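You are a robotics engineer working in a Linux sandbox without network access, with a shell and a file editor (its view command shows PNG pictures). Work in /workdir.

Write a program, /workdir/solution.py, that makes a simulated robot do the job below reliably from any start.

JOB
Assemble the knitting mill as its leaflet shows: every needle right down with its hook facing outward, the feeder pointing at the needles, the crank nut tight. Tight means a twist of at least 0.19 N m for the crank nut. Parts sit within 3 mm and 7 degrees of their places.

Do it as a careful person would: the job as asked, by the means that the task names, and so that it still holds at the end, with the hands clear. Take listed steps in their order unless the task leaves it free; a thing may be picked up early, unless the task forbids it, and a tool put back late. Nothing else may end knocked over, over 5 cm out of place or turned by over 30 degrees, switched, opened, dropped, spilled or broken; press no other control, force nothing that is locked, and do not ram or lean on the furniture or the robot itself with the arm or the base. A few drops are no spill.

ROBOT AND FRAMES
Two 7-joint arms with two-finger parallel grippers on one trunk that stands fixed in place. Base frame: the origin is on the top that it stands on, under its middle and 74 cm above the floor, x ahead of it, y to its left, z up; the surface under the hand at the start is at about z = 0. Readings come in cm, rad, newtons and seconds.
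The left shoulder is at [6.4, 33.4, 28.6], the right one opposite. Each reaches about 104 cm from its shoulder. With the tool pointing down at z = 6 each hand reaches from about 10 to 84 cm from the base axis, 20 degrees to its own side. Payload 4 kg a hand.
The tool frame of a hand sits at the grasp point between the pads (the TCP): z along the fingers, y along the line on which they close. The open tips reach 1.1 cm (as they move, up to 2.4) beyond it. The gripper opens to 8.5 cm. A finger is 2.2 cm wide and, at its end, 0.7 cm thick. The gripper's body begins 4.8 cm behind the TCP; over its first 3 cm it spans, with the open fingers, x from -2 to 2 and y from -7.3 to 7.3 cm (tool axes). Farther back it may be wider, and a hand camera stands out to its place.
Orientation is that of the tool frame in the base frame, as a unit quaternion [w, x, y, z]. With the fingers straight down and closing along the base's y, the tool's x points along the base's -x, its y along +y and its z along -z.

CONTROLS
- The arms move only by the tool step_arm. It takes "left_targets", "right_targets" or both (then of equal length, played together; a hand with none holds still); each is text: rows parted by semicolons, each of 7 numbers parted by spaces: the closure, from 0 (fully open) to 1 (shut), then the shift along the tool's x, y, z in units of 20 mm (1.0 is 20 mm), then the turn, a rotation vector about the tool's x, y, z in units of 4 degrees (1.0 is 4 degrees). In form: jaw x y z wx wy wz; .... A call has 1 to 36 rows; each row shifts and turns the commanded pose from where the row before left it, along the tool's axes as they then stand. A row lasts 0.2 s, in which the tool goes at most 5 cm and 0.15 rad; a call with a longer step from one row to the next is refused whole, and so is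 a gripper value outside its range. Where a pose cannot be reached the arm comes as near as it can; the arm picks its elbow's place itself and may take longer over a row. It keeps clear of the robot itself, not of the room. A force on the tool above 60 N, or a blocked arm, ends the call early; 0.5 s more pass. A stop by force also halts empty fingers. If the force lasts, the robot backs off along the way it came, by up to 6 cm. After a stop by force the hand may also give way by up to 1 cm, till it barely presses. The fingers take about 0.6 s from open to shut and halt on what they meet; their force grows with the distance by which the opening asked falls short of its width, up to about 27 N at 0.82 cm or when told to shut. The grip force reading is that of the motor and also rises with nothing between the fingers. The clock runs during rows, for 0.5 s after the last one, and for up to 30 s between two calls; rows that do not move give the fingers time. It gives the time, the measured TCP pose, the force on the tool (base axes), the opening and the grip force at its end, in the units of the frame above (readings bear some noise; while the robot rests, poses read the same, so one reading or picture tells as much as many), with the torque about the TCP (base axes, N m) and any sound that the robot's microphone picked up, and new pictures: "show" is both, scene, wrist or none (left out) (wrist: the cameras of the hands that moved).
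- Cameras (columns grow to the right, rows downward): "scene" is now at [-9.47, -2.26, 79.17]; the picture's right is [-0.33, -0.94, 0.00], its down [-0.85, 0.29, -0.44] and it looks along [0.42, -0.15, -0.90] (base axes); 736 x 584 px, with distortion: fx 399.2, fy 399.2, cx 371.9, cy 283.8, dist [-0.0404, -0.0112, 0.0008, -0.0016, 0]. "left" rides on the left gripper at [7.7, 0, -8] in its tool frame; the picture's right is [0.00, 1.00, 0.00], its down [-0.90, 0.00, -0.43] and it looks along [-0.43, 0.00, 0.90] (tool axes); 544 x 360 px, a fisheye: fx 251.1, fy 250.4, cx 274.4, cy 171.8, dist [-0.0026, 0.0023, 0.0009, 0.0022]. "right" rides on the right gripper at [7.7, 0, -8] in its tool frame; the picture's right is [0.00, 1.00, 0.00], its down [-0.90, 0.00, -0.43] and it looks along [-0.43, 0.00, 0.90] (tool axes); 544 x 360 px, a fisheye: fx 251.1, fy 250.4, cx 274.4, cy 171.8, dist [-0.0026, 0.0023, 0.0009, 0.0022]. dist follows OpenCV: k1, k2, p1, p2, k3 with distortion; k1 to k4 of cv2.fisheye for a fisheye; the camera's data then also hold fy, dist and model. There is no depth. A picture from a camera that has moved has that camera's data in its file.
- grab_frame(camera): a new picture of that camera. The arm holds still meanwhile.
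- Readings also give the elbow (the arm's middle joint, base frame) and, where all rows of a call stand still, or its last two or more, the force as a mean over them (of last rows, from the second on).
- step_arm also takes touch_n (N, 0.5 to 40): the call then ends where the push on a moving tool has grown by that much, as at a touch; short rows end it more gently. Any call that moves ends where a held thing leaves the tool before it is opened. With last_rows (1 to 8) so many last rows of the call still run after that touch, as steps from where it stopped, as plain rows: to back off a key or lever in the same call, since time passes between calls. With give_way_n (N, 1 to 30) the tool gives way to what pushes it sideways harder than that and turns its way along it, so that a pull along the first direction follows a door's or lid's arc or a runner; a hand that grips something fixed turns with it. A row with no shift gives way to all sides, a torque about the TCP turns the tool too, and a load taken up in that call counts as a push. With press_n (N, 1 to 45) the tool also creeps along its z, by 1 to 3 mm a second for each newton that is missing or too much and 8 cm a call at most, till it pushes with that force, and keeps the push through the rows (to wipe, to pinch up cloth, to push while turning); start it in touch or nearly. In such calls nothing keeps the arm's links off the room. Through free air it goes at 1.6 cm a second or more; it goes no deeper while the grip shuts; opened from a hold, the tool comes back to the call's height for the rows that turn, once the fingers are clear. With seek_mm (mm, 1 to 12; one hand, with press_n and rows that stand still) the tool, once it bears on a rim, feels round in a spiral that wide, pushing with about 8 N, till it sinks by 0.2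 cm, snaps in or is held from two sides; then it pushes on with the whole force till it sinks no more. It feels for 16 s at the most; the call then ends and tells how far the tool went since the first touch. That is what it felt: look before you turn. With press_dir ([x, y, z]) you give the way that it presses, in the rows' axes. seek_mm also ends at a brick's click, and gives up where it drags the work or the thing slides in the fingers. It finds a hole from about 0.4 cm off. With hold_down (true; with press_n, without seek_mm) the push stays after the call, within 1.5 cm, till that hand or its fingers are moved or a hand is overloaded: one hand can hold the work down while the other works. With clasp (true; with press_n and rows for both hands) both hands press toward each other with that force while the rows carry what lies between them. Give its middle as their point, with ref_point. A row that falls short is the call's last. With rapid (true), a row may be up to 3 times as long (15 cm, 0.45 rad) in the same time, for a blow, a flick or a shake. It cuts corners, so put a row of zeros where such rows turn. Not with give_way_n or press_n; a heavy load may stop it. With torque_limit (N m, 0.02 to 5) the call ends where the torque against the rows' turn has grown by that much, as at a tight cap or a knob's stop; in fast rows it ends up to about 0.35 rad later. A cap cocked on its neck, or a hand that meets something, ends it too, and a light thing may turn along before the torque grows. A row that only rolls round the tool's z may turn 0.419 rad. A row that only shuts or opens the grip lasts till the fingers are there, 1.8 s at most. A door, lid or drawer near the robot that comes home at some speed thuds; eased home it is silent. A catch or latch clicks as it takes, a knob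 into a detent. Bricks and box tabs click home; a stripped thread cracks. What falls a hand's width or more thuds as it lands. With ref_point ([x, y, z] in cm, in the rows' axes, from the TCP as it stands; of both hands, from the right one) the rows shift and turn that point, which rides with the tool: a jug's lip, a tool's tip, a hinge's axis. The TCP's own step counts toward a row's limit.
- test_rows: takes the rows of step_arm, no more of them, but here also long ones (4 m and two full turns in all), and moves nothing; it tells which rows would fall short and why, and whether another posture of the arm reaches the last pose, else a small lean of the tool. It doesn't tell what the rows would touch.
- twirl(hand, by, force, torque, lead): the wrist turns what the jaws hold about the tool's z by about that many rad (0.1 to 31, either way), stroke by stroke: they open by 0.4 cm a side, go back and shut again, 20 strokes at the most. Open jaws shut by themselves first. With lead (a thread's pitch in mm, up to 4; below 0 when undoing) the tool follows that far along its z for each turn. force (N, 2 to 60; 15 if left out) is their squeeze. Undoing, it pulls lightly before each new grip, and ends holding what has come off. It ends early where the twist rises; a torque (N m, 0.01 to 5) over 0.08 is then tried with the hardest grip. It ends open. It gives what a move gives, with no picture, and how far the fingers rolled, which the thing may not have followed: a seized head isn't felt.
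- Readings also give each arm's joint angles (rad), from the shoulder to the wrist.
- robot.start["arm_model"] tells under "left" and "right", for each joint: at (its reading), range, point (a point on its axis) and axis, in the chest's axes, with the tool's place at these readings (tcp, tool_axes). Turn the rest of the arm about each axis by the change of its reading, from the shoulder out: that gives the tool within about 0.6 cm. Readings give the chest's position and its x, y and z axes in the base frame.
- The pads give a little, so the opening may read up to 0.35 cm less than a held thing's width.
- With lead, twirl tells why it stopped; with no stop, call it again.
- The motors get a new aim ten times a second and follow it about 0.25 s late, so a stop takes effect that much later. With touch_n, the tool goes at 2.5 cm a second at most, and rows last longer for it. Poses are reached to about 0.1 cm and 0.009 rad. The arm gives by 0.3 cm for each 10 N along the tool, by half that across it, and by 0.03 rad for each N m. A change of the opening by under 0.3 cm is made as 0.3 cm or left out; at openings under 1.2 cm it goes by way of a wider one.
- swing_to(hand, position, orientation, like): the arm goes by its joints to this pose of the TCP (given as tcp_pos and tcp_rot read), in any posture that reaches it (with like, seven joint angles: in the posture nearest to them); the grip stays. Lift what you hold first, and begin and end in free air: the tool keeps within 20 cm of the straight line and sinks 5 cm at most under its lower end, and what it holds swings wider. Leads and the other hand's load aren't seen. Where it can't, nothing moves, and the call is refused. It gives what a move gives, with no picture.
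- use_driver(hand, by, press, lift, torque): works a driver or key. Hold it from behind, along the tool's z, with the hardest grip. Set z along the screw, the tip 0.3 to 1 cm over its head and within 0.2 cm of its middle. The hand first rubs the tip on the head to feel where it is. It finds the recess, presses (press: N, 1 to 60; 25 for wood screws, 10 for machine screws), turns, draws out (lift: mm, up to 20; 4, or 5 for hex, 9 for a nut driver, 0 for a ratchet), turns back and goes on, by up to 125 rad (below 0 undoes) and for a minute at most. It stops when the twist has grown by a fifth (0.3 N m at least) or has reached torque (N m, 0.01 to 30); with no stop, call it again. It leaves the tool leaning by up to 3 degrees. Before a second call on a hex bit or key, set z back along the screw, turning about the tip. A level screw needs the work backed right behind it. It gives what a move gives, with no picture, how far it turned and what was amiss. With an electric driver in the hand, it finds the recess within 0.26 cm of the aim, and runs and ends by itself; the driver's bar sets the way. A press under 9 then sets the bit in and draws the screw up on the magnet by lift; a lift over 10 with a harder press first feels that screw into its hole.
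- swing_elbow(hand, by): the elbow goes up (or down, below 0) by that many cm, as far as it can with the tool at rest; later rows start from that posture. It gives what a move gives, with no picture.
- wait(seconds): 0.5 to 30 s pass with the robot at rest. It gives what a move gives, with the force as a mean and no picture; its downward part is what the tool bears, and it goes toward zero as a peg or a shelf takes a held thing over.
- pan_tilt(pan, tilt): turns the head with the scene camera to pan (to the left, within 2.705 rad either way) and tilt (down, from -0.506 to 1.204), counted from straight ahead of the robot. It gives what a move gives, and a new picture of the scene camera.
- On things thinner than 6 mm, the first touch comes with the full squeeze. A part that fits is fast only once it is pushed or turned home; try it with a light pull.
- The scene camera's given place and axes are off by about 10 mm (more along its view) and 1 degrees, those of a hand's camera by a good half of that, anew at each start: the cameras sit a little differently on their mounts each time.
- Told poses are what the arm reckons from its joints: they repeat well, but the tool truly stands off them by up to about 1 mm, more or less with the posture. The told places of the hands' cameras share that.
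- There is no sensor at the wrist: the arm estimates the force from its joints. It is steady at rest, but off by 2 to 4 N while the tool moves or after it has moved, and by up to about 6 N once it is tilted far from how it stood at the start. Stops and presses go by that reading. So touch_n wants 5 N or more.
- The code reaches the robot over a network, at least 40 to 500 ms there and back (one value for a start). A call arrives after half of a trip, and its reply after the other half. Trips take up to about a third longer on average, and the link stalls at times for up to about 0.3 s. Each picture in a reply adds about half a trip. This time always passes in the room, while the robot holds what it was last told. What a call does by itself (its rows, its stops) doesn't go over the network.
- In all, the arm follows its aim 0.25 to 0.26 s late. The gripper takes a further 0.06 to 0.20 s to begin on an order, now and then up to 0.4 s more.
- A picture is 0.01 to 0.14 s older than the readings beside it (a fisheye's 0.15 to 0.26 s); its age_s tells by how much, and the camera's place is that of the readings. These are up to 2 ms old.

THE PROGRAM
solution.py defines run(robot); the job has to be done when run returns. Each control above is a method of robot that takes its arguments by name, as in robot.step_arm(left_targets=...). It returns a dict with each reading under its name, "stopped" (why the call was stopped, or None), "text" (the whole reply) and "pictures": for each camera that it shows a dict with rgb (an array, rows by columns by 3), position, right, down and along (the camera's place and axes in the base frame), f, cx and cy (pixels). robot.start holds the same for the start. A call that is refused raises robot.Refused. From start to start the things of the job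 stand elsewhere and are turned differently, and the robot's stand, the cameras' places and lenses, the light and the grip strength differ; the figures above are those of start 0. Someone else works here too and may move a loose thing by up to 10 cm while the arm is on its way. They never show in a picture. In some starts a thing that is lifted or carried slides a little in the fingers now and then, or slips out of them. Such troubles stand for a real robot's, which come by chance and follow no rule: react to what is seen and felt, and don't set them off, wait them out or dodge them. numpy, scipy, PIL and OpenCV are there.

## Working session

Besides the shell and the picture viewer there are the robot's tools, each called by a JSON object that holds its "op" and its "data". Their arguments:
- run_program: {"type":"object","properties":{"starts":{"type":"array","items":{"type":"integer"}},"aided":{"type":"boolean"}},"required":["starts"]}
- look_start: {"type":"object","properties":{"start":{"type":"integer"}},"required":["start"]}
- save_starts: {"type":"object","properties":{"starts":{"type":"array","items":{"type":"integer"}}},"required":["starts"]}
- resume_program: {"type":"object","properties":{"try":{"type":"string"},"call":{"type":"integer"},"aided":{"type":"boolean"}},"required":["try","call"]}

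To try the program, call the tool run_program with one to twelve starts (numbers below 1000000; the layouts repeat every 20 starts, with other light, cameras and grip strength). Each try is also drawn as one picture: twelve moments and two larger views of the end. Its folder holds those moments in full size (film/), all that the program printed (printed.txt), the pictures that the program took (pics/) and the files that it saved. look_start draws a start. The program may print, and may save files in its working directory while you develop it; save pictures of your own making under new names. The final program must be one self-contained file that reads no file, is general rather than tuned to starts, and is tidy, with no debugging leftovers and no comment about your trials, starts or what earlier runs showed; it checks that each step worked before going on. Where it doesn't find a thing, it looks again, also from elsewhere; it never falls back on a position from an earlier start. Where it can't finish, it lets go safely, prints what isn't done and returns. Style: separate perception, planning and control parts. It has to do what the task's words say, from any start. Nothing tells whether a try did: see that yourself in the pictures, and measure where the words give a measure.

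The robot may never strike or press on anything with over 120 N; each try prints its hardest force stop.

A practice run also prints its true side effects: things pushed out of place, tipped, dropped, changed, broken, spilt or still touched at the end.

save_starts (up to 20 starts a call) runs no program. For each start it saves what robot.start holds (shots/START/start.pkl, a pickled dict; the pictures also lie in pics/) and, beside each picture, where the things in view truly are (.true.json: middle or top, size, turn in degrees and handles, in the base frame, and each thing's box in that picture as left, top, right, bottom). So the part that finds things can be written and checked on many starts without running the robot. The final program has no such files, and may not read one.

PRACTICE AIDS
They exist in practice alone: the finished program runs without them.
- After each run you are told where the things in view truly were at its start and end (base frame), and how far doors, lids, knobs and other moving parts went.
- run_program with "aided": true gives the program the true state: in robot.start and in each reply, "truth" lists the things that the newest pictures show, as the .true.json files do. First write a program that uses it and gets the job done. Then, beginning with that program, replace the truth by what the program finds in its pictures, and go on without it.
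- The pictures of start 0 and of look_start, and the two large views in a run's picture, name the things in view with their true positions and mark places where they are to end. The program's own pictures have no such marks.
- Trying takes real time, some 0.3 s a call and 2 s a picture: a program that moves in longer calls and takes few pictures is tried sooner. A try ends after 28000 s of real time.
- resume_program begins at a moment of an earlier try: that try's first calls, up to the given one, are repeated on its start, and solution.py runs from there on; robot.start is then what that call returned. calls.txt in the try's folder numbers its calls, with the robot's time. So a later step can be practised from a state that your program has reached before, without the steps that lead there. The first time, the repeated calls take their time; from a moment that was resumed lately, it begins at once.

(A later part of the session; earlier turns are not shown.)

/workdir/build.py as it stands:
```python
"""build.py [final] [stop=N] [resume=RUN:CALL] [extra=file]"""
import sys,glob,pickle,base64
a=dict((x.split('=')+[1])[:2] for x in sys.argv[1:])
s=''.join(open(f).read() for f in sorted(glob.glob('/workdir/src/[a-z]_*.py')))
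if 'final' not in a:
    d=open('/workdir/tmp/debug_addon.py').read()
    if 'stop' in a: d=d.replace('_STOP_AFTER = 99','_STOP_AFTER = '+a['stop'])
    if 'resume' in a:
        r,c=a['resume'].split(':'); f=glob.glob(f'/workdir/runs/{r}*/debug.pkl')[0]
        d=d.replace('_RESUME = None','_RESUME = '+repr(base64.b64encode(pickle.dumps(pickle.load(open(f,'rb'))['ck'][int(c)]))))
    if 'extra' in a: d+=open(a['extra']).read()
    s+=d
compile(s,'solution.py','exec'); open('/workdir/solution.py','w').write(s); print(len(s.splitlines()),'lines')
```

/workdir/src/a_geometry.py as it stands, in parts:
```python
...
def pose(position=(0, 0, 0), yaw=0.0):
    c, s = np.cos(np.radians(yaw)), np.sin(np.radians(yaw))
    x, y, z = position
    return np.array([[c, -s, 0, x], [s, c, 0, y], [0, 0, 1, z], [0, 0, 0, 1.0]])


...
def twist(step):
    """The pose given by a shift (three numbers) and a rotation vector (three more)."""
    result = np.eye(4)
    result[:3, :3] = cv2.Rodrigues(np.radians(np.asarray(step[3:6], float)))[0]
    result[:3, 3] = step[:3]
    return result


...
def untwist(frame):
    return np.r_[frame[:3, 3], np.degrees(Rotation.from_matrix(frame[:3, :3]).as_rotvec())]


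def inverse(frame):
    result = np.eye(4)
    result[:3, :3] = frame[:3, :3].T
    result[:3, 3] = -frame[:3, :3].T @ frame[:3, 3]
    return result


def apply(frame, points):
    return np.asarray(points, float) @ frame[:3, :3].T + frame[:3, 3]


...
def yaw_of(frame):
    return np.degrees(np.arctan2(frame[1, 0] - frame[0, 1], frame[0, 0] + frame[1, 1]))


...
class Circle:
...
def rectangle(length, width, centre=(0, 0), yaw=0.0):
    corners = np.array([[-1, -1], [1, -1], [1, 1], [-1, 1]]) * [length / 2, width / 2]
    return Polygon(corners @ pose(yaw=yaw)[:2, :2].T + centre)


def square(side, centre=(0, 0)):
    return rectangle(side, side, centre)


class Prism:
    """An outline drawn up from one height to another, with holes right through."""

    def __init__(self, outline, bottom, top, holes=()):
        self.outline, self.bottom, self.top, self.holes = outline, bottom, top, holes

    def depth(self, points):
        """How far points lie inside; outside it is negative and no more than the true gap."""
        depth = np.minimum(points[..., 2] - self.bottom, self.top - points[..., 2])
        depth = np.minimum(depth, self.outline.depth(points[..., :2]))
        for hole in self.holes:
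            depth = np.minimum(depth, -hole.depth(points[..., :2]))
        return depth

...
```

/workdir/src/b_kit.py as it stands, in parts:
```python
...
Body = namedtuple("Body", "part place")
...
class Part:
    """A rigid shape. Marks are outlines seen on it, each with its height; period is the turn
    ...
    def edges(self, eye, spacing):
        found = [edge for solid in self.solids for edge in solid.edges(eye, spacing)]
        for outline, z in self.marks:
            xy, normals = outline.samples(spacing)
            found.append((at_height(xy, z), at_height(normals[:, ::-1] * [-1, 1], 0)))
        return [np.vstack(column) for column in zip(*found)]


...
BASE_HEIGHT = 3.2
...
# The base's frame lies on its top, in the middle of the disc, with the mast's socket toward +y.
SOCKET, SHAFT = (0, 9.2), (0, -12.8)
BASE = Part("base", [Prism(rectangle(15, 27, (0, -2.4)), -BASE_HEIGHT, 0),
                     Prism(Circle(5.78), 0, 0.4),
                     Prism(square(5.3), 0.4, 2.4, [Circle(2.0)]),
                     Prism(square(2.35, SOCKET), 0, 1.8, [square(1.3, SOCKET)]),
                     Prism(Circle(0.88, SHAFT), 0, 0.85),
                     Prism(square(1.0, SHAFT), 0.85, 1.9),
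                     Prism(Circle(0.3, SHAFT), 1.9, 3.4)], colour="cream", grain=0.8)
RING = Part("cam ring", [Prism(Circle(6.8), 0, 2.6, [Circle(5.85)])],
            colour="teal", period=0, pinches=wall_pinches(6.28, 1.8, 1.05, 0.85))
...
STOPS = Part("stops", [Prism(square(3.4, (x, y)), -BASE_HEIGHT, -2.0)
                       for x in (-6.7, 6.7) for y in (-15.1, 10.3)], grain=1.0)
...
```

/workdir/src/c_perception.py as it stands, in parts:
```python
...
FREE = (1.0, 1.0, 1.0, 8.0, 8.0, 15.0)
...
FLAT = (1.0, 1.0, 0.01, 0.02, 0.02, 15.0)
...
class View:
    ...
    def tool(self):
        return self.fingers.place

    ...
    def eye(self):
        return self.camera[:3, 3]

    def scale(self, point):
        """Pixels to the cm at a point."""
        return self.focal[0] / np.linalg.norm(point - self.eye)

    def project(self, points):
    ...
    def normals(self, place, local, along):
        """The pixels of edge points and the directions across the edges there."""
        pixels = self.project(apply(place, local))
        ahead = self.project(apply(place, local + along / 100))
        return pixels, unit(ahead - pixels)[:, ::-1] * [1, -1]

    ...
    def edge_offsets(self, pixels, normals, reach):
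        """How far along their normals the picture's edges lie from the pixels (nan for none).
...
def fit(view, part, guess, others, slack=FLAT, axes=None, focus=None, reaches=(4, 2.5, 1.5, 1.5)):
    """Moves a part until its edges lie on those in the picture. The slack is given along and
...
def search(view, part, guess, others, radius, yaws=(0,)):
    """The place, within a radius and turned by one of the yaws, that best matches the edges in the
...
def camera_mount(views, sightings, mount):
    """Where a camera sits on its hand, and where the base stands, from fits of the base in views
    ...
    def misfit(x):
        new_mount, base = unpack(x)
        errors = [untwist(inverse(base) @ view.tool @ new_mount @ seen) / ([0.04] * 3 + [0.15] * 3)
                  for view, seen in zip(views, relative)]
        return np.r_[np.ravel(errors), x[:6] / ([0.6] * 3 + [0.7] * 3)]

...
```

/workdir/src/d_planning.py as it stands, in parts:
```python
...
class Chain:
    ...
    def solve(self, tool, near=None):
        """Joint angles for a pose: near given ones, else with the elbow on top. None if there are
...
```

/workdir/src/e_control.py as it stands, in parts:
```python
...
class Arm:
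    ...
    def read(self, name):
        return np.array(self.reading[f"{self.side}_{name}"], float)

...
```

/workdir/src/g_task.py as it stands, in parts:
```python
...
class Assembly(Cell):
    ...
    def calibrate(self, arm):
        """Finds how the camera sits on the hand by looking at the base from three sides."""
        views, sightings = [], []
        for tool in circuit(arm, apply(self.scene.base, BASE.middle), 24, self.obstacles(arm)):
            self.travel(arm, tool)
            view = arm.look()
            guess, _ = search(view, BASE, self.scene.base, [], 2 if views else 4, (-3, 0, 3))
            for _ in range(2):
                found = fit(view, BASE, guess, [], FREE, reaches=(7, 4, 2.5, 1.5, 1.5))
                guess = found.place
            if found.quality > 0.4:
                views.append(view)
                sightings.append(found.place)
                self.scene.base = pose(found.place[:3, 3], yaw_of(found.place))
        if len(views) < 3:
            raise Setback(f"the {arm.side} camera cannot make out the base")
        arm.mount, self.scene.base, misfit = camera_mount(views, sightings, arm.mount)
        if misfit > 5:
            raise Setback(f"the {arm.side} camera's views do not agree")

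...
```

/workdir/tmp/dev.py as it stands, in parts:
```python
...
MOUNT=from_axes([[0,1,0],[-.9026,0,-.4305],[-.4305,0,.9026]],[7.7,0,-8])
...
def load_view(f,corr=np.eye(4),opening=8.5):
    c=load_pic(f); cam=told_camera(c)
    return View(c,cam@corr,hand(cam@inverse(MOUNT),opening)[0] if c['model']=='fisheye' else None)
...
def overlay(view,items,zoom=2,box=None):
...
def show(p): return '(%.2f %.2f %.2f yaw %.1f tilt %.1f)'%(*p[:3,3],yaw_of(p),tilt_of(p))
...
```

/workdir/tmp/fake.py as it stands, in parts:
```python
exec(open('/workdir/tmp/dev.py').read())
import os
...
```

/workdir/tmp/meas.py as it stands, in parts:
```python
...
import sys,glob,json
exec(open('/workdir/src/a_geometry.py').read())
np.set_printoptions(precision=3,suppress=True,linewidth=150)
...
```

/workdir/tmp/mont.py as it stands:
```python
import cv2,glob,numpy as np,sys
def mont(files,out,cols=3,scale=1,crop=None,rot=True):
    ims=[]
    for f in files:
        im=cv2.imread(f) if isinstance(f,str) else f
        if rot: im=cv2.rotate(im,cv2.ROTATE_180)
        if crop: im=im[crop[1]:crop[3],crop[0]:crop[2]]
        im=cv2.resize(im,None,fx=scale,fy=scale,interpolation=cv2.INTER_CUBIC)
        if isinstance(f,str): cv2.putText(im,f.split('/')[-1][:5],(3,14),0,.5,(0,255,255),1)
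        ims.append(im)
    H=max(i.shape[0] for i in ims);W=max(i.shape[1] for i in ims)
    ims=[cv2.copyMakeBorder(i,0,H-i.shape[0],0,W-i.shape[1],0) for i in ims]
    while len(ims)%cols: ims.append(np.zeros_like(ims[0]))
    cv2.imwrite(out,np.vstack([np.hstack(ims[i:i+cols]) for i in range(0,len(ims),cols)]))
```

View /workdir/tmp/v011.png

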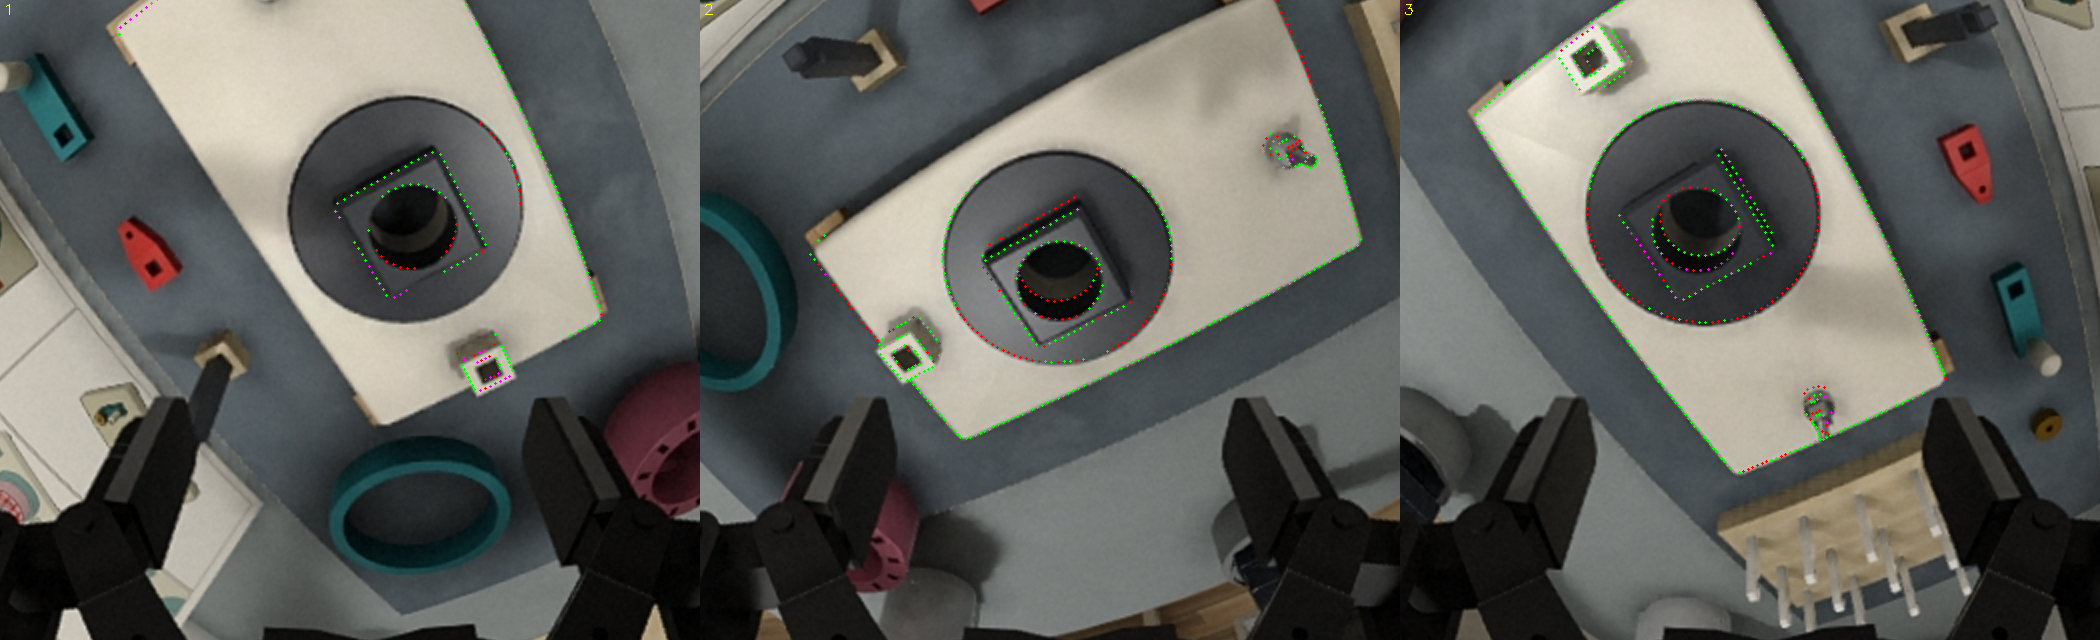

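```bash
cd /workdir && ls runs/00[2-5]*/pics/*.png | xargs -n1 | sed 's/runs.//' | tr '\n' ' '; cat tmp/right2.json | head -c 600; echo; cat tmp/left2.json | head -c 300; python - <<'E'
exec(open('tmp/dev.py').read())
ims=[]
for f in sorted(glob.glob('runs/00[2-4]*/pics/*.png')):
    if 'scene' in f or '/000_' in f: continue
    v=load_view(f); c=np.array([32.03,3.65,6]); p=v.project(c[None])[0]
    print(f[5:],v.eye,p,np.linalg.norm(v.eye-c).round(1))
E
```

```text
002_start2/pics/000_left.png 002_start2/pics/000_right.png 002_start2/pics/000_scene.png 002_start2/pics/005_left.png 002_start2/pics/007_left.png 002_start2/pics/009_left.png 002_start2/pics/012_left.png 002_start2/pics/014_left.png 002_start2/pics/016_left.png 002_start2/pics/019_left.png 002_start2/pics/021_left.png 002_start2/pics/023_left.png 002_start2/pics/026_left.png 002_start2/pics/027_scene.png 002_start2/pics/029_left.png 002_start2/pics/031_left.png 002_start2/pics/034_left.png 002_start2/pics/036_left.png 002_start2/pics/039_left.png 002_start2/pics/041_left.png 003_start2/pics/000_left.png 003_start2/pics/000_right.png 003_start2/pics/000_scene.png 003_start2/pics/005_right.png 003_start2/pics/007_right.png 003_start2/pics/009_right.png 003_start2/pics/011_right.png 003_start2/pics/014_right.png 003_start2/pics/016_right.png 003_start2/pics/018_right.png 003_start2/pics/021_right.png 003_start2/pics/023_right.png 003_start2/pics/025_right.png 003_start2/pics/027_right.png 003_start2/pics/030_right.png 003_start2/pics/032_right.png 003_start2/pics/034_right.png 003_start2/pics/036_right.png 003_start2/pics/039_right.png 003_start2/pics/041_right.png 003_start2/pics/044_right.png 003_start2/pics/046_right.png 003_start2/pics/048_right.png 003_start2/pics/051_right.png 003_start2/pics/053_right.png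 003_start2/pics/055_right.png 003_start2/pics/059_left.png 003_start2/pics/061_left.png 003_start2/pics/064_left.png 003_start2/pics/066_left.png 003_start2/pics/068_left.png 004_start2/pics/000_left.png 004_start2/pics/000_right.png 004_start2/pics/000_scene.png 004_start2/pics/007_left.png 004_start2/pics/009_left.png 004_start2/pics/012_left.png 004_start2/pics/014_left.png 004_start2/pics/016_left.png 004_start2/pics/019_left.png 004_start2/pics/021_left.png 004_start2/pics/023_left.png 004_start2/pics/026_left.png 004_start2/pics/028_left.png 004_start2/pics/031_left.png 004_start2/pics/033_left.png 004_start2/pics/036_left.png 004_start2/pics/038_left.png 004_start2/pics/040_left.png 004_start2/pics/043_left.png 004_start2/pics/045_left.png 004_start2/pics/047_left.png 004_start2/pics/049_left.png 004_start2/pics/052_left.png 004_start2/pics/054_left.png 004_start2/pics/056_left.png 004_start2/pics/058_left.png 004_start2/pics/066_right.png 004_start2/pics/068_right.png 004_start2/pics/071_right.png 004_start2/pics/073_right.png 004_start2/pics/075_right.png 004_start2/pics/078_right.png 004_start2/pics/080_right.png 004_start2/pics/082_right.png 004_start2/pics/085_right.png 004_start2/pics/087_right.png 004_start2/pics/089_right.png 004_start2/pics/092_right.png 004_start2/pics/094_right.png 004_start2/pics/096_right.png 004_start2/pics/098_right.png 004_start2/pics/101_right.png 004_start2/pics/104_right.png 004_start2/pics/106_right.png 004_start2/pics/108_right.png 004_start2/pics/110_right.png 004_start2/pics/112_right.png 004_start2/pics/115_right.png 004_start2/pics/117_right.png 004_start2/pics/124_right.png 004_start2/pics/126_right.png 004_start2/pics/128_right.png 004_start2/pics/131_right.png 004_start2/pics/133_right.png 004_start2/pics/135_right.png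 004_start2/pics/137_right.png 004_start2/pics/139_right.png 004_start2/pics/142_right.png 004_start2/pics/143_scene.png 005_start2/pics/000_left.png 005_start2/pics/000_right.png 005_start2/pics/000_scene.png 005_start2/pics/024_left.png 005_start2/pics/030_left.png 005_start2/pics/032_left.png 005_start2/pics/036_left.png 005_start2/pics/041_left.png 005_start2/pics/043_left.png 005_start2/pics/049_left.png 005_start2/pics/051_left.png 005_start2/pics/057_left.png 005_start2/pics/059_left.png 005_start2/pics/063_left.png {"x": 32.0266481214534, "y": 3.6908008646764365, "yaw": 0.047715404547710054, "rd": 5.78, "zd": 4.714385099930271, "sy": 9.2, "si": 1.3, "so": 2.35, "hub": 5.3, "bore": 2.0, "dt": 0.4, "hs": 1.4, "hh": 2.0, "he0": -0.3025125892048416, "he1": 0.040032833621142294, "he2": -0.5251738747839854, "he3": -0.05625747078475923, "he4": 0.10679353663027681, "he5": -0.13264096932036218, "fx": 45.99390813492356, "fy": -0.3157210596420784, "fyaw": -89.96475561483757, "f0": -1.0657996919279933, "f1": 1.049884932498786, "f2": 3.1623171534048793, "fw": 1.0702800874590852, "fn": 0.36652341989199483, "fh": 0.922
{"x": 32.08755841390092, "y": 3.5880595322149924, "yaw": 0.07133105223471316, "rd": 5.75610391305679, "zd": 4.768507515863959, "sy": 9.193322251316456, "si": 1.242696639186123, "so": 2.382309943656923, "hub": 5.377689551954172, "bore": 1.9598175941278142, "he0": -0.11601426561628113, "he1": 0.167863002_start2/pics/005_left.png [47.58 14.86 29.61] [ 100.85 -258.56] 30.4
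002_start2/pics/007_left.png [47.52  5.   29.56] [ 249.47 -294.04] 28.2
002_start2/pics/009_left.png [47.57 -5.19 29.67] [ 417.77 -272.98] 29.7
002_start2/pics/012_left.png [ 47.43 -15.04  29.56] [ 530.17 -211.04] 33.8
002_start2/pics/014_left.png [ 44.07 -15.11  22.12] [ 606.66 -183.42] 27.5
002_start2/pics/016_left.png [44.   -5.24 22.07] [ 479.14 -281.87] 21.9
002_start2/pics/019_left.png [44.05  4.98 22.09] [ 242.05 -333.  ] 20.1
002_start2/pics/021_left.png [43.98 14.89 22.11] [  31.48 -253.5 ] 23.0
002_start2/pics/023_left.png [41.1  10.03 19.11] [ 125.   -199.71] 17.2
002_start2/pics/026_left.png [ 41.07 -10.13  19.08] [ 541.22 -134.37] 21.0
002_start2/pics/029_left.png [25.34  5.88 24.  ] [243.84 147.76] 19.3
002_start2/pics/031_left.png [ 25.22 -10.21  22.03] [442.82 163.38] 22.3
002_start2/pics/034_left.png [36.22 -6.15 23.12] [411.32  15.25] 20.2
002_start2/pics/036_left.png [32.28 24.91 21.93] [35.04 89.83] 26.6
002_start2/pics/039_left.png [14.39 28.97 24.12] [ 74.6  236.39] 35.8
002_start2/pics/041_left.png [ 20.33 -25.22  23.8 ] [508.77 193.47] 35.9
003_start2/pics/005_right.png [ 23.89 -21.92  20.91] [522.12 180.91] 30.7
003_start2/pics/007_right.png [ 27.94 -24.95  19.46] [556.35 151.36] 31.9
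003_start2/pics/009_right.png [ 20.71 -23.23  18.21] [530.29 196.73] 31.6
003_start2/pics/011_right.png [ 20.75 -23.23  18.21] [530.63 196.64] 31.6
003_start2/pics/014_right.png [ 22.01 -21.98  23.91] [498.51 183.23] 32.8
003_start2/pics/016_right.png [ 27.92 -33.99  21.94] [377.3  335.94] 41.1
003_start2/pics/018_right.png [ 27.88 -35.88  19.99] [247.85 368.6 ] 42.1
003_start2/pics/021_right.png [ 30.01 -15.83  21.84] [499.8 114.9] 25.2
003_start2/pics/023_right.png [ 25.91 -10.    17.95] [472.54 175.51] 19.1
003_start2/pics/025_right.png [ 22.06 -10.01  14.02] [478.57 191.71] 18.7
003_start2/pics/027_right.png [25.91 -9.94 21.84] [445.05 156.17] 21.7
003_start2/pics/030_right.png [40.02 -9.94 17.93] [498.68 -30.47] 19.8
003_start2/pics/032_right.png [40.93 -9.89 15.97] [519.89 -53.52] 19.0
003_start2/pics/034_right.png [ 40.88 -20.04  12.85] [633.01   6.55] 26.2
003_start2/pics/036_right.png [41.   -9.84 19.95] [474.87 -39.7 ] 21.4
003_start2/pics/039_right.png [41.06 -1.59 19.89] [366.65 -75.32] 17.4
003_start2/pics/041_right.png [40.89 -1.39 12.91] [ 424.26 -151.53] 12.3
003_start2/pics/044_right.png [40.95 -1.43 22.96] [349.03 -55.8 ] 19.8
003_start2/pics/046_right.png [40.16  4.56 22.06] [259.94 -57.76] 18.0
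003_start2/pics/048_right.png [33.92  6.56 20.87] [220.71 -12.23] 15.3
003_start2/pics/051_right.png [26.98  4.26 18.06] [263.83 159.81] 13.1
003_start2/pics/053_right.png [24.87  4.07 16.86] [266.23 179.96] 13.0
003_start2/pics/055_right.png [25.61  6.73 16.78] [213.89 177.17] 12.9
003_start2/pics/059_left.png [17.94 28.94 21.07] [ 48.33 226.59] 32.6
003_start2/pics/061_left.png [21.07 28.95 19.14] [ 17.73 270.75] 30.5
003_start2/pics/064_left.png [21.01 34.81 19.06] [ -2.88 233.53] 35.5
003_start2/pics/066_left.png [36.04 24.74 18.17] [-4.03 55.97] 24.7
003_start2/pics/068_left.png [27.9  25.03 19.96] [ 27.28 114.71] 25.9
004_start2/pics/007_left.png [24.25  1.87 21.05] [300.19 178.62] 17.0
004_start2/pics/009_left.png [26.66 -3.56 21.1 ] [293.81 193.48] 17.6
004_start2/pics/012_left.png [32.03 -5.74 21.02] [274.53 200.77] 17.7
004_start2/pics/014_left.png [37.44 -3.56 21.07] [256.93 194.06] 17.6
004_start2/pics/016_left.png [39.71  1.8  21.17] [248.2  178.19] 17.1
004_start2/pics/019_left.png [37.43  7.32 21.14] [256.71 161.87] 16.5
004_start2/pics/021_left.png [32.1   9.61 20.99] [272.83 154.22] 16.1
004_start2/pics/023_left.png [32.07  9.63 29.11] [275.59 123.71] 23.9
004_start2/pics/026_left.png [38.39  6.34 29.  ] [257.98 131.06] 24.0
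004_start2/pics/028_left.png [39.31 -0.58 29.15] [257.72 146.21] 24.6
004_start2/pics/031_left.png [34.34 -5.4  29.05] [270.04 156.41] 24.9
004_start2/pics/033_left.png [27.49 -4.36 29.08] [284.67 154.77] 24.8
004_start2/pics/036_left.png [24.32  1.91 29.1 ] [292.13 140.76] 24.4
004_start2/pics/038_left.png [23.36 -5.2  17.09] [415.62 220.39] 16.6
004_start2/pics/040_left.png [ 21.35 -10.05  17.01] [459.42 237.78] 20.6
004_start2/pics/043_left.png [ 26.76 -14.08  16.25] [219.76 328.78] 21.1
004_start2/pics/045_left.png [ 27.   -12.71  15.16] [204.74 323.36] 19.4
004_start2/pics/047_left.png [ 27.   -12.72  15.15] [204.77 323.52] 19.4
004_start2/pics/049_left.png [ 27.   -12.72  15.15] [204.77 323.53] 19.4
004_start2/pics/052_left.png [ 27.   -12.72  15.15] [204.79 323.52] 19.4
004_start2/pics/054_left.png [ 26.99 -12.72  15.14] [204.65 323.62] 19.4
004_start2/pics/056_left.png [ 26.99 -12.72  15.14] [204.67 323.62] 19.4
004_start2/pics/058_left.png [ 26.63 -12.73  14.95] [199.65 325.17] 19.4
004_start2/pics/066_right.png [24.2   2.05 20.84] [297.27 181.63] 16.9
004_start2/pics/068_right.png [26.63  7.47 21.02] [291.94 164.69] 16.4
004_start2/pics/071_right.png [31.95  9.75 20.92] [274.67 156.91] 16.1
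004_start2/pics/073_right.png [37.3  7.5 21. ] [258.35 163.55] 16.4
004_start2/pics/075_right.png [39.77  2.   20.91] [250.96 180.38] 16.9
004_start2/pics/078_right.png [37.28 -3.38 20.96] [257.05 192.69] 17.3
004_start2/pics/080_right.png [31.98 -5.7  20.94] [273.16 200.65] 17.6
004_start2/pics/082_right.png [31.98 -5.71 28.91] [274.55 157.01] 24.7
004_start2/pics/085_right.png [38.22 -2.44 28.86] [260.37 150.22] 24.5
004_start2/pics/087_right.png [39.27  4.41 28.91] [259.66 136.68] 24.0
004_start2/pics/089_right.png [34.29  9.34 28.93] [270.13 126.14] 23.7
004_start2/pics/092_right.png [27.55  8.33 28.93] [284.03 129.31] 23.8
004_start2/pics/094_right.png [24.19  2.06 28.86] [290.82 141.69] 24.2
004_start2/pics/096_right.png [23.22 -4.95 17.01] [413.88 223.61] 16.5
004_start2/pics/098_right.png [21.21 -9.95 16.89] [459.4  240.03] 20.5
004_start2/pics/101_right.png [27.02  3.51 15.43] [396.    69.95] 10.7
004_start2/pics/104_right.png [27.54  3.44 15.87] [373.57  65.8 ] 10.8
004_start2/pics/106_right.png [27.03  2.71 14.95] [407.62  47.67] 10.3
004_start2/pics/108_right.png [27.03  2.7  14.94] [407.84  47.43] 10.3
004_start2/pics/110_right.png [27.03  2.7  14.94] [407.82  47.43] 10.3
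004_start2/pics/112_right.png [27.03  2.7  14.94] [407.85  47.41] 10.3
004_start2/pics/115_right.png [27.03  2.7  14.93] [407.97  47.41] 10.3
004_start2/pics/117_right.png [26.72  2.67 14.88] [416.13  48.  ] 10.4
004_start2/pics/124_right.png [35.   -9.93 23.95] [313.26 -59.87] 22.7
004_start2/pics/126_right.png [35.   -9.93 23.95] [313.28 -59.87] 22.7
004_start2/pics/128_right.png [35.   -9.93 23.95] [313.28 -59.87] 22.7
004_start2/pics/131_right.png [35.   -9.93 23.95] [313.28 -59.87] 22.7
004_start2/pics/133_right.png [35.   -9.93 23.95] [313.28 -59.87] 22.7
004_start2/pics/135_right.png [35.   -9.93 23.96] [313.3  -59.96] 22.7
004_start2/pics/137_right.png [35.   -9.93 23.95] [313.26 -59.87] 22.7
004_start2/pics/139_right.png [35.   -9.92 23.95] [313.2  -59.99] 22.7
004_start2/pics/142_right.png [35.   -9.93 23.95] [313.28 -59.87] 22.7
```

```bash
cd /workdir && python - <<'E'
exec(open('tmp/dev.py').read())
def crop(f,p,r,z=4,g=.6):
    v=load_view(f); c=v.project(np.array([p]))[0]; im=cv2.getRectSubPix(np.ascontiguousarray(v.picture['rgb'][...,::-1]),(2*r,2*r),tuple(np.round(c)+.5))
    im=(255*(im/255.)**g).astype(np.uint8); return cv2.resize(im,(560,560),interpolation=cv2.INTER_CUBIC)
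P='runs/003_start2/pics/'
mont([crop(P+'053_right.png',[32,3.6,5.5],110),crop(P+'055_right.png',[32,12.8,5],55),crop(P+'025_right.png',[32,-9.1,5.5],55)],'tmp/v012.png',3,1,rot=False)
E
```

```text
(no output)
```

View /workdir/tmp/v012.png

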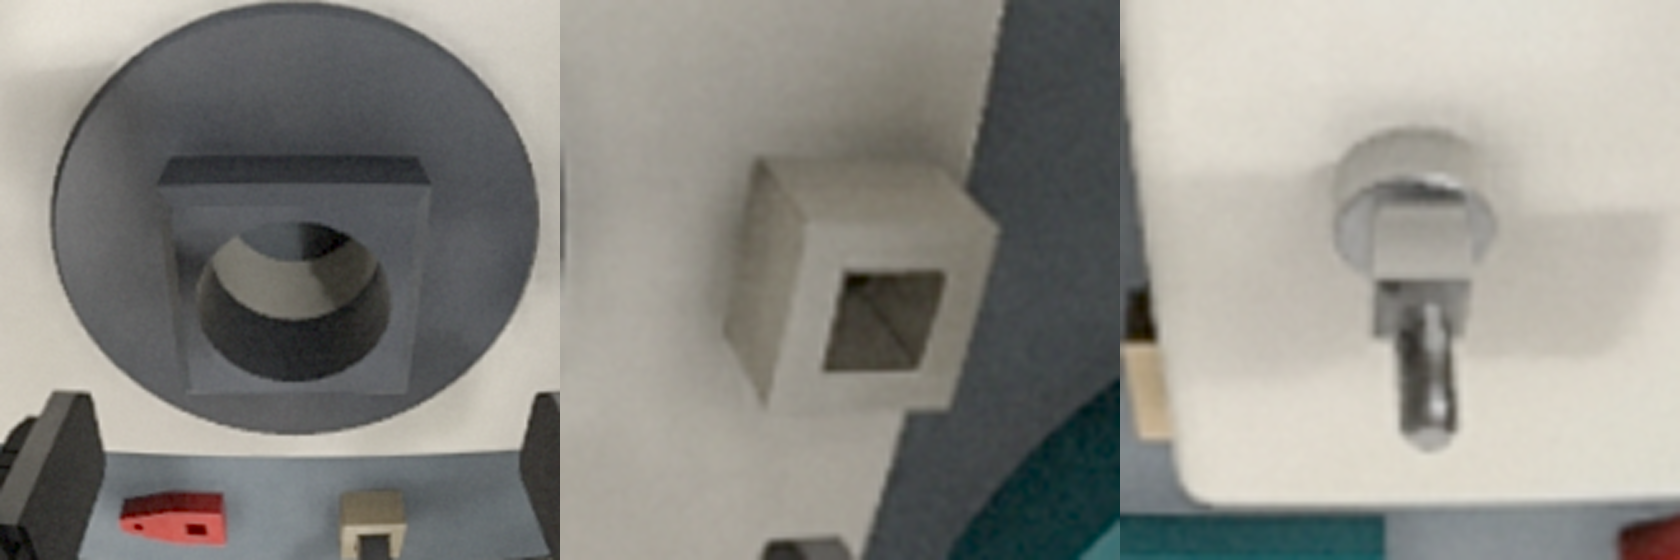

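```bash
cd /workdir && cat > tmp/dims.py <<'E'
exec(open('/workdir/tmp/dev.py').read())
def edge_list(part,eye,spacing,only=None):
    out=[]
    for i,s in enumerate(part.solids):
        for j,(p,a) in enumerate(s.edges(eye,spacing)): out.append(((i,j),p,a))
    return out
def dimfit(build,dims,prior,obs,rounds=(3,2,1.5,1.2,1.2),verbose=True):
    """obs: list of dict(view, place(fn x->4x4 in camera-consistent world), others); generic GN w/ numeric derivatives by re-projection of nearest sample"""
    pass
def bundle(build,dims,sig,groups,mounts,rounds=(4,2.5,1.5,1.5,1.5,1.5),fixz=True):
    """groups: list of dict(side, place, files|views, others)"""
    names=list(dims); d0=np.array([dims[n] for n in names],float); nd=len(d0); d=d0.copy(); S=np.array([sig.get(n,.3) for n in names])
    views=[(gi,v) for gi,g in enumerate(groups) for v in g['views']]; sides=sorted(mounts)
    N=nd+6*len(sides)+6*len(groups)+6*len(views); x=np.zeros(N)
    om=lambda s: nd+6*sides.index(s); og=lambda g: nd+6*len(sides)+6*g; ov=lambda k: nd+6*len(sides)+6*len(groups)+6*k
    P=np.r_[S,np.tile([.6]*3+[.7]*3,len(sides)),np.concatenate([g.get('slack',[1,1,.02,.05,.05,2]) for g in groups]),np.tile([.03]*3+[.12]*3,len(views))]
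    def cam(k,x):
        gi,v=views[k]; s=groups[gi]['side']; return v.tool@twist(x[ov(k):ov(k)+6])@MOUNT@mounts[s]@twist(x[om(s):om(s)+6])
    def plc(gi,x): return groups[gi]['place']@twist(x[og(gi):og(gi)+6])
    for reach in rounds:
        part=build(**dict(zip(names,d0+x[:nd]))); parts=[build(**dict(zip(names,d0+x[:nd]+.002*np.eye(nd)[i]))) for i in range(nd)]
        Js=[];rs=[];tags=[]
        for k,(gi,v) in enumerate(views):
            v.camera=cam(k,x); pl=plc(gi,x); loc,al=v.edges(part,pl,groups[gi].get('others',[]))
            if len(loc)<6: continue
            pix,nor=v.normals(pl,loc,al); off=v.edge_offsets(pix,nor,reach); ok=np.isfinite(off); loc,al,pix,nor,off=[a[ok] for a in (loc,al,pix,nor,off)]
            J=np.zeros((len(loc),N)); eye=apply(inverse(pl),v.eye); sp=3.5/v.scale(apply(pl,part.middle))
            from scipy.spatial import cKDTree
            for i in range(nd):
                q=parts[i].edges(eye,sp)[0]; dd,ii=cKDTree(q).query(loc); m=dd<.01
                J[m,i]=((v.project(apply(pl,q[ii]))-pix)*nor).sum(1)[m]/.002
            for o in (om(groups[gi]['side']),og(gi),ov(k)):
                for i in range(o,o+6):
                    y=x.copy(); y[i]+=.002; v.camera=cam(k,y); J[:,i]=((v.project(apply(plc(gi,y),loc))-pix)*nor).sum(1)/.002
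            v.camera=cam(k,x); Js.append(J); rs.append(off); tags.append(loc)
        J=np.vstack(Js); r=np.concatenate(rs); c=np.zeros(N)
        for sc in np.geomspace(reach,reach/4,6):
            w=1/(1+((r-J@c)/sc)**2)/.6**2; H=(J.T*w)@J+np.diag(1/P**2); c=np.linalg.solve(H,(J.T*w)@r-x/P**2)
        x+=c; e=r-J@c
    sd=np.sqrt(np.diag(np.linalg.inv(H)))
    print('n',len(e),'median',np.median(abs(e)).round(3),'share<.7',(abs(e)<.7).mean().round(3))
    print(' '.join(f'{n}={d0[i]+x[i]:.3f}({sd[i]:.2f})' for i,n in enumerate(names)))
    for s in sides: print(s,untwist(mounts[s]@twist(x[om(s):om(s)+6])))
    for gi in range(len(groups)): print(show(plc(gi,x)),end=' ')
    print('view scatter',x[ov(0):].reshape(-1,6).std(0))
    for k,(gi,v) in enumerate(views): v.camera=cam(k,x)
    return part,[plc(g,x) for g in range(len(groups))]
def files(run,a,b,side,op=8.5): return [load_view(f,opening=op) for f in sorted(glob.glob(f'/workdir/runs/{run}*/pics/*_{side}.png')) if a<=int(f.split('/')[-1][:3])<=b]
E
cat > tmp/t6.py <<'E'
exec(open('/workdir/tmp/dims.py').read())
def build(w,l,cy,zt,zb,rd,d0,d1,hub,h1,bore,h2,sy,so,si,sh,fy,cr,ch,sq,qh,sr,st):
    return Part('base',[Prism(rectangle(w,l,(0,cy)),zb,zt),Prism(Circle(rd),d0,d1),Prism(square(hub),d1,h1,[Circle(bore)]),
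      Prism(square(so,(0,sy)),0,sh,[square(si,(0,sy))]),Prism(Circle(cr,(0,fy)),0,ch),Prism(square(sq,(0,fy)),ch,qh),Prism(Circle(sr,(0,fy)),qh,st)],marks=[(Circle(bore),h2)])
dims=dict(w=15,l=27,cy=-2.4,zt=-.05,zb=-3.2,rd=5.75,d0=.1,d1=.55,hub=5.3,h1=2.2,bore=2,h2=2.4,sy=9.2,so=2.35,si=1.3,sh=1.8,fy=-12.8,cr=.88,ch=.85,sq=1,qh=1.9,sr=.3,st=3.3)
def G(side,views,xy,yaw=0): 
    pl=pose((*xy,4.3),yaw); return dict(side=side,views=views,place=pl,others=[Body(STOPS,pl)])
mounts={'right':twist([-.29,.25,-.88,.1,-.08,0]),'left':np.eye(4)}
# initial mounts from simple fits
for side,vs,xy in (('left',files('004',7,36,'left'),(32.09,3.59)),('right',files('010',1,99,'right')+files('003',51,55,'right'),(32.03,3.69))):
    ss=[]
    for v in vs:
        g=search(v,BASE,pose((*xy,4.3)),[],1.5)[0]
        for _ in range(2): g=fit(v,BASE,g,[],FREE,reaches=(7,4,2.5,1.5,1.5)).place
        ss.append(g)
    m,b,e=camera_mount(vs,ss,MOUNT); mounts[side]=inverse(MOUNT)@m; print(side,untwist(mounts[side]),show(b),e)
vs=files('004',66,94,'right'); v=vs[7]; v.camera=v.camera@mounts['right']; b=fit(v,BASE,search(v,BASE,pose((32,3.6,4.3)),[],5,range(-6,7,2))[0],[],FLAT).place; print(show(b))
groups=[G('left',files('004',7,36,'left'),(32.09,3.59)),G('right',files('010',1,99,'right')+files('003',51,55,'right')+files('003',23,27,'right'),(32.03,3.69)),G('right',vs,b[:2,3],yaw_of(b))]
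part,pls=bundle(build,dims,{},groups,mounts)
mont([overlay(groups[0]['views'][i],[(part,pls[0],groups[0]['others'])],2)[:620,200:900] for i in (1,9)]+[overlay(groups[1]['views'][4],[(part,pls[1],groups[1]['others'])],2)[:620,200:900]],'tmp/v013.png',3,1,rot=False)
E
python tmp/t6.py
```

```text
left [-0.06 -0.01 -0.33 -0.68 -0.35 -0.11] (32.10 3.61 4.30 yaw -0.0 tilt 0.0) 11.012114425892923
right [-0.71 -0.43 -0.68 -1.21  1.23 -0.11] (31.92 3.66 4.30 yaw 0.5 tilt 0.0) 13.380290214738627
(31.77 7.57 4.30 yaw -0.2 tilt 0.0)
n 21599 median 0.15 share<.7 0.903
w=14.854(0.01) l=27.024(0.03) cy=-2.385(0.00) zt=-0.322(0.01) zb=-1.843(0.03) rd=5.775(0.01) d0=0.136(0.03) d1=0.420(0.01) hub=5.179(0.01) h1=2.182(0.01) bore=1.985(0.00) h2=2.438(0.01) sy=9.178(0.01) so=2.345(0.00) si=1.308(0.01) sh=1.804(0.01) fy=-12.764(0.01) cr=0.884(0.00) ch=0.838(0.01) sq=1.009(0.01) qh=1.850(0.01) sr=0.304(0.00) st=3.336(0.01)
left [-0.1   0.13  0.03 -0.08 -0.23 -0.  ]
right [-0.33  0.01 -0.53 -0.05  0.22 -0.35]
(32.10 3.59 4.30 yaw -0.1 tilt 0.1) (31.96 3.67 4.32 yaw 0.2 tilt 0.0) (31.99 7.39 4.29 yaw 0.2 tilt 0.1) view scatter [0.03 0.02 0.03 0.07 0.07 0.08]
```

View /workdir/tmp/v013.png

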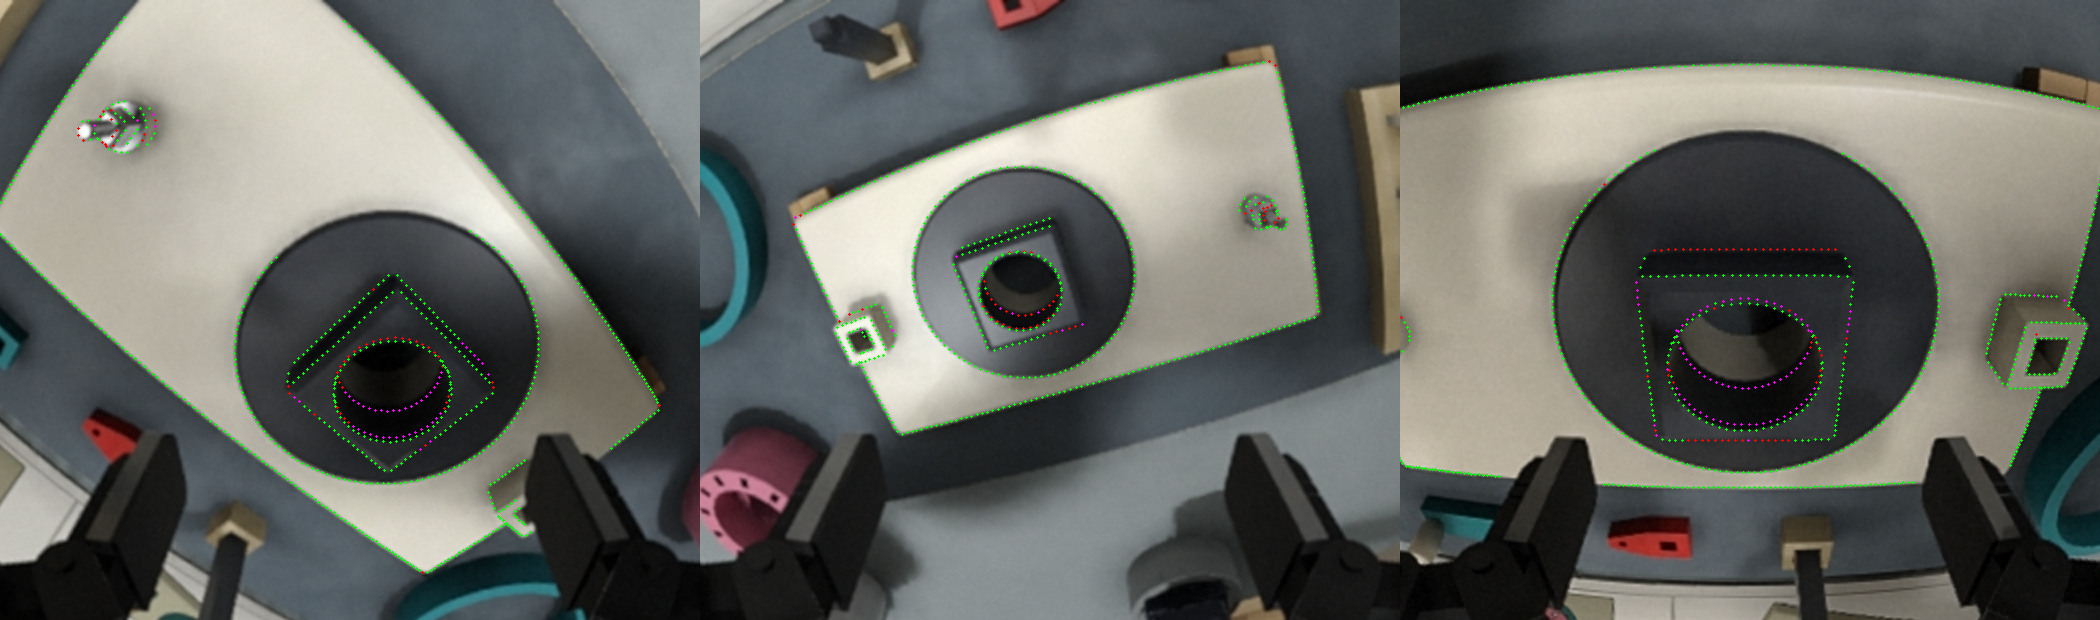

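```bash
cd /workdir && python - <<'E'
p='src/a_geometry.py'; s=open(p).read()
s=s.replace('''    """An outline drawn up from one height to another, with holes right through."""

    def __init__(self, outline, bottom, top, holes=()):
        self.outline, self.bottom, self.top, self.holes = outline, bottom, top, holes
''','''    """An outline drawn up from one height to another, with holes right through. A blunt one stands
    for a rounded shape that shows no edges."""

    def __init__(self, outline, bottom, top, holes=(), blunt=False):
        self.outline, self.bottom, self.top = outline, bottom, top
        self.holes, self.blunt = holes, blunt
''')
open(p,'w').write(s)
p='src/b_kit.py'; s=open(p).read()
s=s.replace("found = [edge for solid in self.solids for edge in solid.edges(eye, spacing)]","found = [edge for solid in self.solids if not solid.blunt\n                 for edge in solid.edges(eye, spacing)]")
a=s.index('SOCKET, SHAFT = '); b=s.index('RING = Part')
s=s[:a]+'''SOCKET, SHAFT = (0, 9.19), (0, -12.78)
BASE = Part("base", [Prism(rectangle(14, 26.4, (0, -2.39)), -BASE_HEIGHT, 0, blunt=True),
                     Prism(rectangle(14.85, 27.03, (0, -2.39)), -2.0, -0.32),
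                     Prism(Circle(5.78), 0.1, 0.42),
                     Prism(square(5.19), 0.42, 2.18),
                     Prism(square(4.4), 2.18, 2.44, blunt=True),
                     Prism(square(2.35, SOCKET), 0, 1.8, [square(1.31, SOCKET)]),
                     Prism(Circle(0.88, SHAFT), 0, 0.84),
                     Prism(square(1.0, SHAFT), 0.84, 1.85),
                     Prism(Circle(0.3, SHAFT), 1.85, 3.35)],
            marks=[(Circle(1.99), 2.44)], colour="cream", grain=0.8)
'''+s[b:]
open(p,'w').write(s)
p='src/c_perception.py'; s=open(p).read()
s=s.replace("/ ([0.04] * 3 + [0.15] * 3)","/ ([0.04] * 3 + [0.25] * 3)")
open(p,'w').write(s)
E
cat > tmp/t7.py <<'E'
exec(open('/workdir/tmp/dims.py').read())
for side,vs,xy in (('right',files('010',1,99,'right'),(32.03,3.69)),('right',files('004',82,94,'right')[::2],(32,7.4)),('right',files('004',82,94,'right')[1::2],(32,7.4)),('right',files('004',66,80,'right')[::2],(32,7.4)),
   ('left',files('004',23,36,'left')[::2],(32.09,3.59)),('left',files('004',23,36,'left')[1::2],(32.09,3.59)),('left',files('004',7,21,'left')[::2],(32.09,3.59))):
    ss=[];q=[]
    for v in vs:
        g=search(v,BASE,pose((*xy,4.3)),[],1.5)[0]
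        for _ in range(2): f=fit(v,BASE,g,[Body(STOPS,g)],FREE,reaches=(7,4,2.5,1.5,1.5)); g=f.place
        ss.append(g); q.append(f.quality)
    m,b,e=camera_mount(vs,ss,MOUNT); print(side,untwist(inverse(MOUNT)@m),show(b),round(e,1),np.array(q),apply(m,apply(inverse(MOUNT),[0,0,7])))
E
python tmp/t7.py
```

```text
right [-0.27  0.02 -0.57 -0.03  0.04  0.05] (31.97 3.71 4.30 yaw -0.2 tilt 0.0) 0.9 [0.96 0.96 0.94] [ 0.22 -0.26  6.47]
right [-0.28 -0.02 -0.57 -0.15  0.04  0.09] (32.04 7.42 4.30 yaw -0.3 tilt 0.0) 1.7 [0.89 0.97 0.96] [ 0.23 -0.27  6.47]
right [-0.23 -0.   -0.56 -0.1  -0.01  0.03] (32.03 7.40 4.30 yaw -0.3 tilt 0.0) 0.9 [0.93 0.86 0.93] [ 0.22 -0.23  6.48]
right [-0.28  0.07 -0.55 -0.02  0.04  0.07] (32.04 7.39 4.30 yaw -0.3 tilt 0.0) 1.3 [0.93 0.89 0.89 0.91] [ 0.17 -0.27  6.47]
left [-0.12  0.13  0.   -0.11 -0.16 -0.05] (32.11 3.59 4.30 yaw 0.1 tilt 0.0) 1.3 [0.93 0.95 0.94] [-0.15 -0.17  6.93]
left [-0.12  0.11  0.01 -0.11 -0.17 -0.08] (32.12 3.58 4.30 yaw 0.1 tilt 0.0) 1.1 [0.92 0.91 0.95] [-0.13 -0.17  6.95]
left [-0.11  0.15  0.04 -0.06 -0.19 -0.08] (32.10 3.60 4.30 yaw -0.0 tilt 0.0) 0.9 [0.85 0.9  0.9  0.94] [-0.17 -0.16  6.96]
```

```bash
cd /workdir && sed -i 's/found = fit(view, BASE, guess, \[\], FREE, reaches/found = fit(view, BASE, guess, [Body(STOPS, guess)], FREE, reaches/' src/g_task.py && python build.py stop=6
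```

```text
1456 lines
```

{"op": "run_program", "data": {"starts": [2]}}

```text
start 2: the program ran to its end; ended at 48 s after 18 calls; force stops 0; side effects: none; picture: runs/011_start2/film.png
truly, at the start (base frame, cm): cam ring middle [41.5, 25.1, 2.4], turned -90.0 degrees; needle cylinder middle [21.1, 29.2, 3.9], turned 61.0 degrees; mill needle middle [21.5, -19.9, 5.0], turned -90.0 degrees; mill needle middle [21.5, -24.9, 5.0], turned -90.0 degrees; mill needle middle [21.5, -29.9, 5.0], turned -90.0 degrees; mill needle middle [26.0, -19.9, 5.0], turned -90.0 degrees; mill needle middle [26.0, -24.9, 5.0], turned -90.0 degrees; mill needle middle [26.0, -29.9, 5.0], turned -90.0 degrees; mill needle middle [30.5, -19.9, 5.0], turned -90.0 degrees; mill needle middle [30.5, -24.9, 5.0], turned -90.0 degrees; mill needle middle [30.5, -29.9, 5.0], turned -90.0 degrees; mill needle middle [35.0, -19.9, 5.0], turned -90.0 degrees; mill needle middle [35.0, -24.9, 5.0], turned -90.0 degrees; mill needle middle [35.0, -29.9, 5.0], turned -90.0 degrees; feeder mast middle [46.0, 6.6, 6.0], turned -90.0 degrees; yarn feeder middle [46.0, -1.4, 1.7], turned -90.0 degrees
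truly, at the end (base frame, cm): cam ring middle [41.5, 25.1, 2.4], turned -90.0 degrees; needle cylinder middle [21.1, 29.2, 3.9], turned 61.0 degrees; mill needle middle [21.5, -19.9, 5.0], turned -90.0 degrees; mill needle middle [21.5, -24.9, 5.0], turned -90.0 degrees; mill needle middle [21.5, -29.9, 5.0], turned -90.0 degrees; mill needle middle [26.0, -19.9, 5.0], turned -90.0 degrees; mill needle middle [26.0, -24.9, 5.0], turned -90.0 degrees; mill needle middle [26.0, -29.9, 5.0], turned -90.0 degrees; mill needle middle [30.5, -19.9, 5.0], turned -90.0 degrees; mill needle middle [30.5, -24.9, 5.0], turned -90.0 degrees; mill needle middle [30.5, -29.9, 5.0], turned -90.0 degrees; mill needle middle [35.0, -19.9, 5.0], turned -90.0 degrees; mill needle middle [35.0, -24.9, 5.0], turned -90.0 degrees; mill needle middle [35.0, -29.9, 5.0], turned -90.0 degrees; feeder mast middle [46.0, 6.6, 6.0], turned -90.0 degrees; yarn feeder middle [46.0, -1.4, 1.7], turned -90.0 degrees
 line 1344, in run
    Assembly(robot).build()
    ~~~~~~~~~~~~~~~~~~~~~^^
  File "solution.py", line 1336, in build
    self.survey()
    ~~~~~~~~~~~^^
  File "solution.py", line 1203, in survey
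    self.scene.note(MAST.name, MAST, self.scene[HOLDER.name].place)
                                     ~~~~~~~~~~^^^^^^^^^^^^^
  File "solution.py", line 620, in __getitem__
    return {**self.fixtures(), **self.things}[name]
           ~~~~~~~~~~~~~~~~~~~~~~~~~~~~~~~~~~^^^^^^
KeyError: 'mast holder'

  18   47.5 END wall 36s cpu 4s fitted 0 setbacks 0
```

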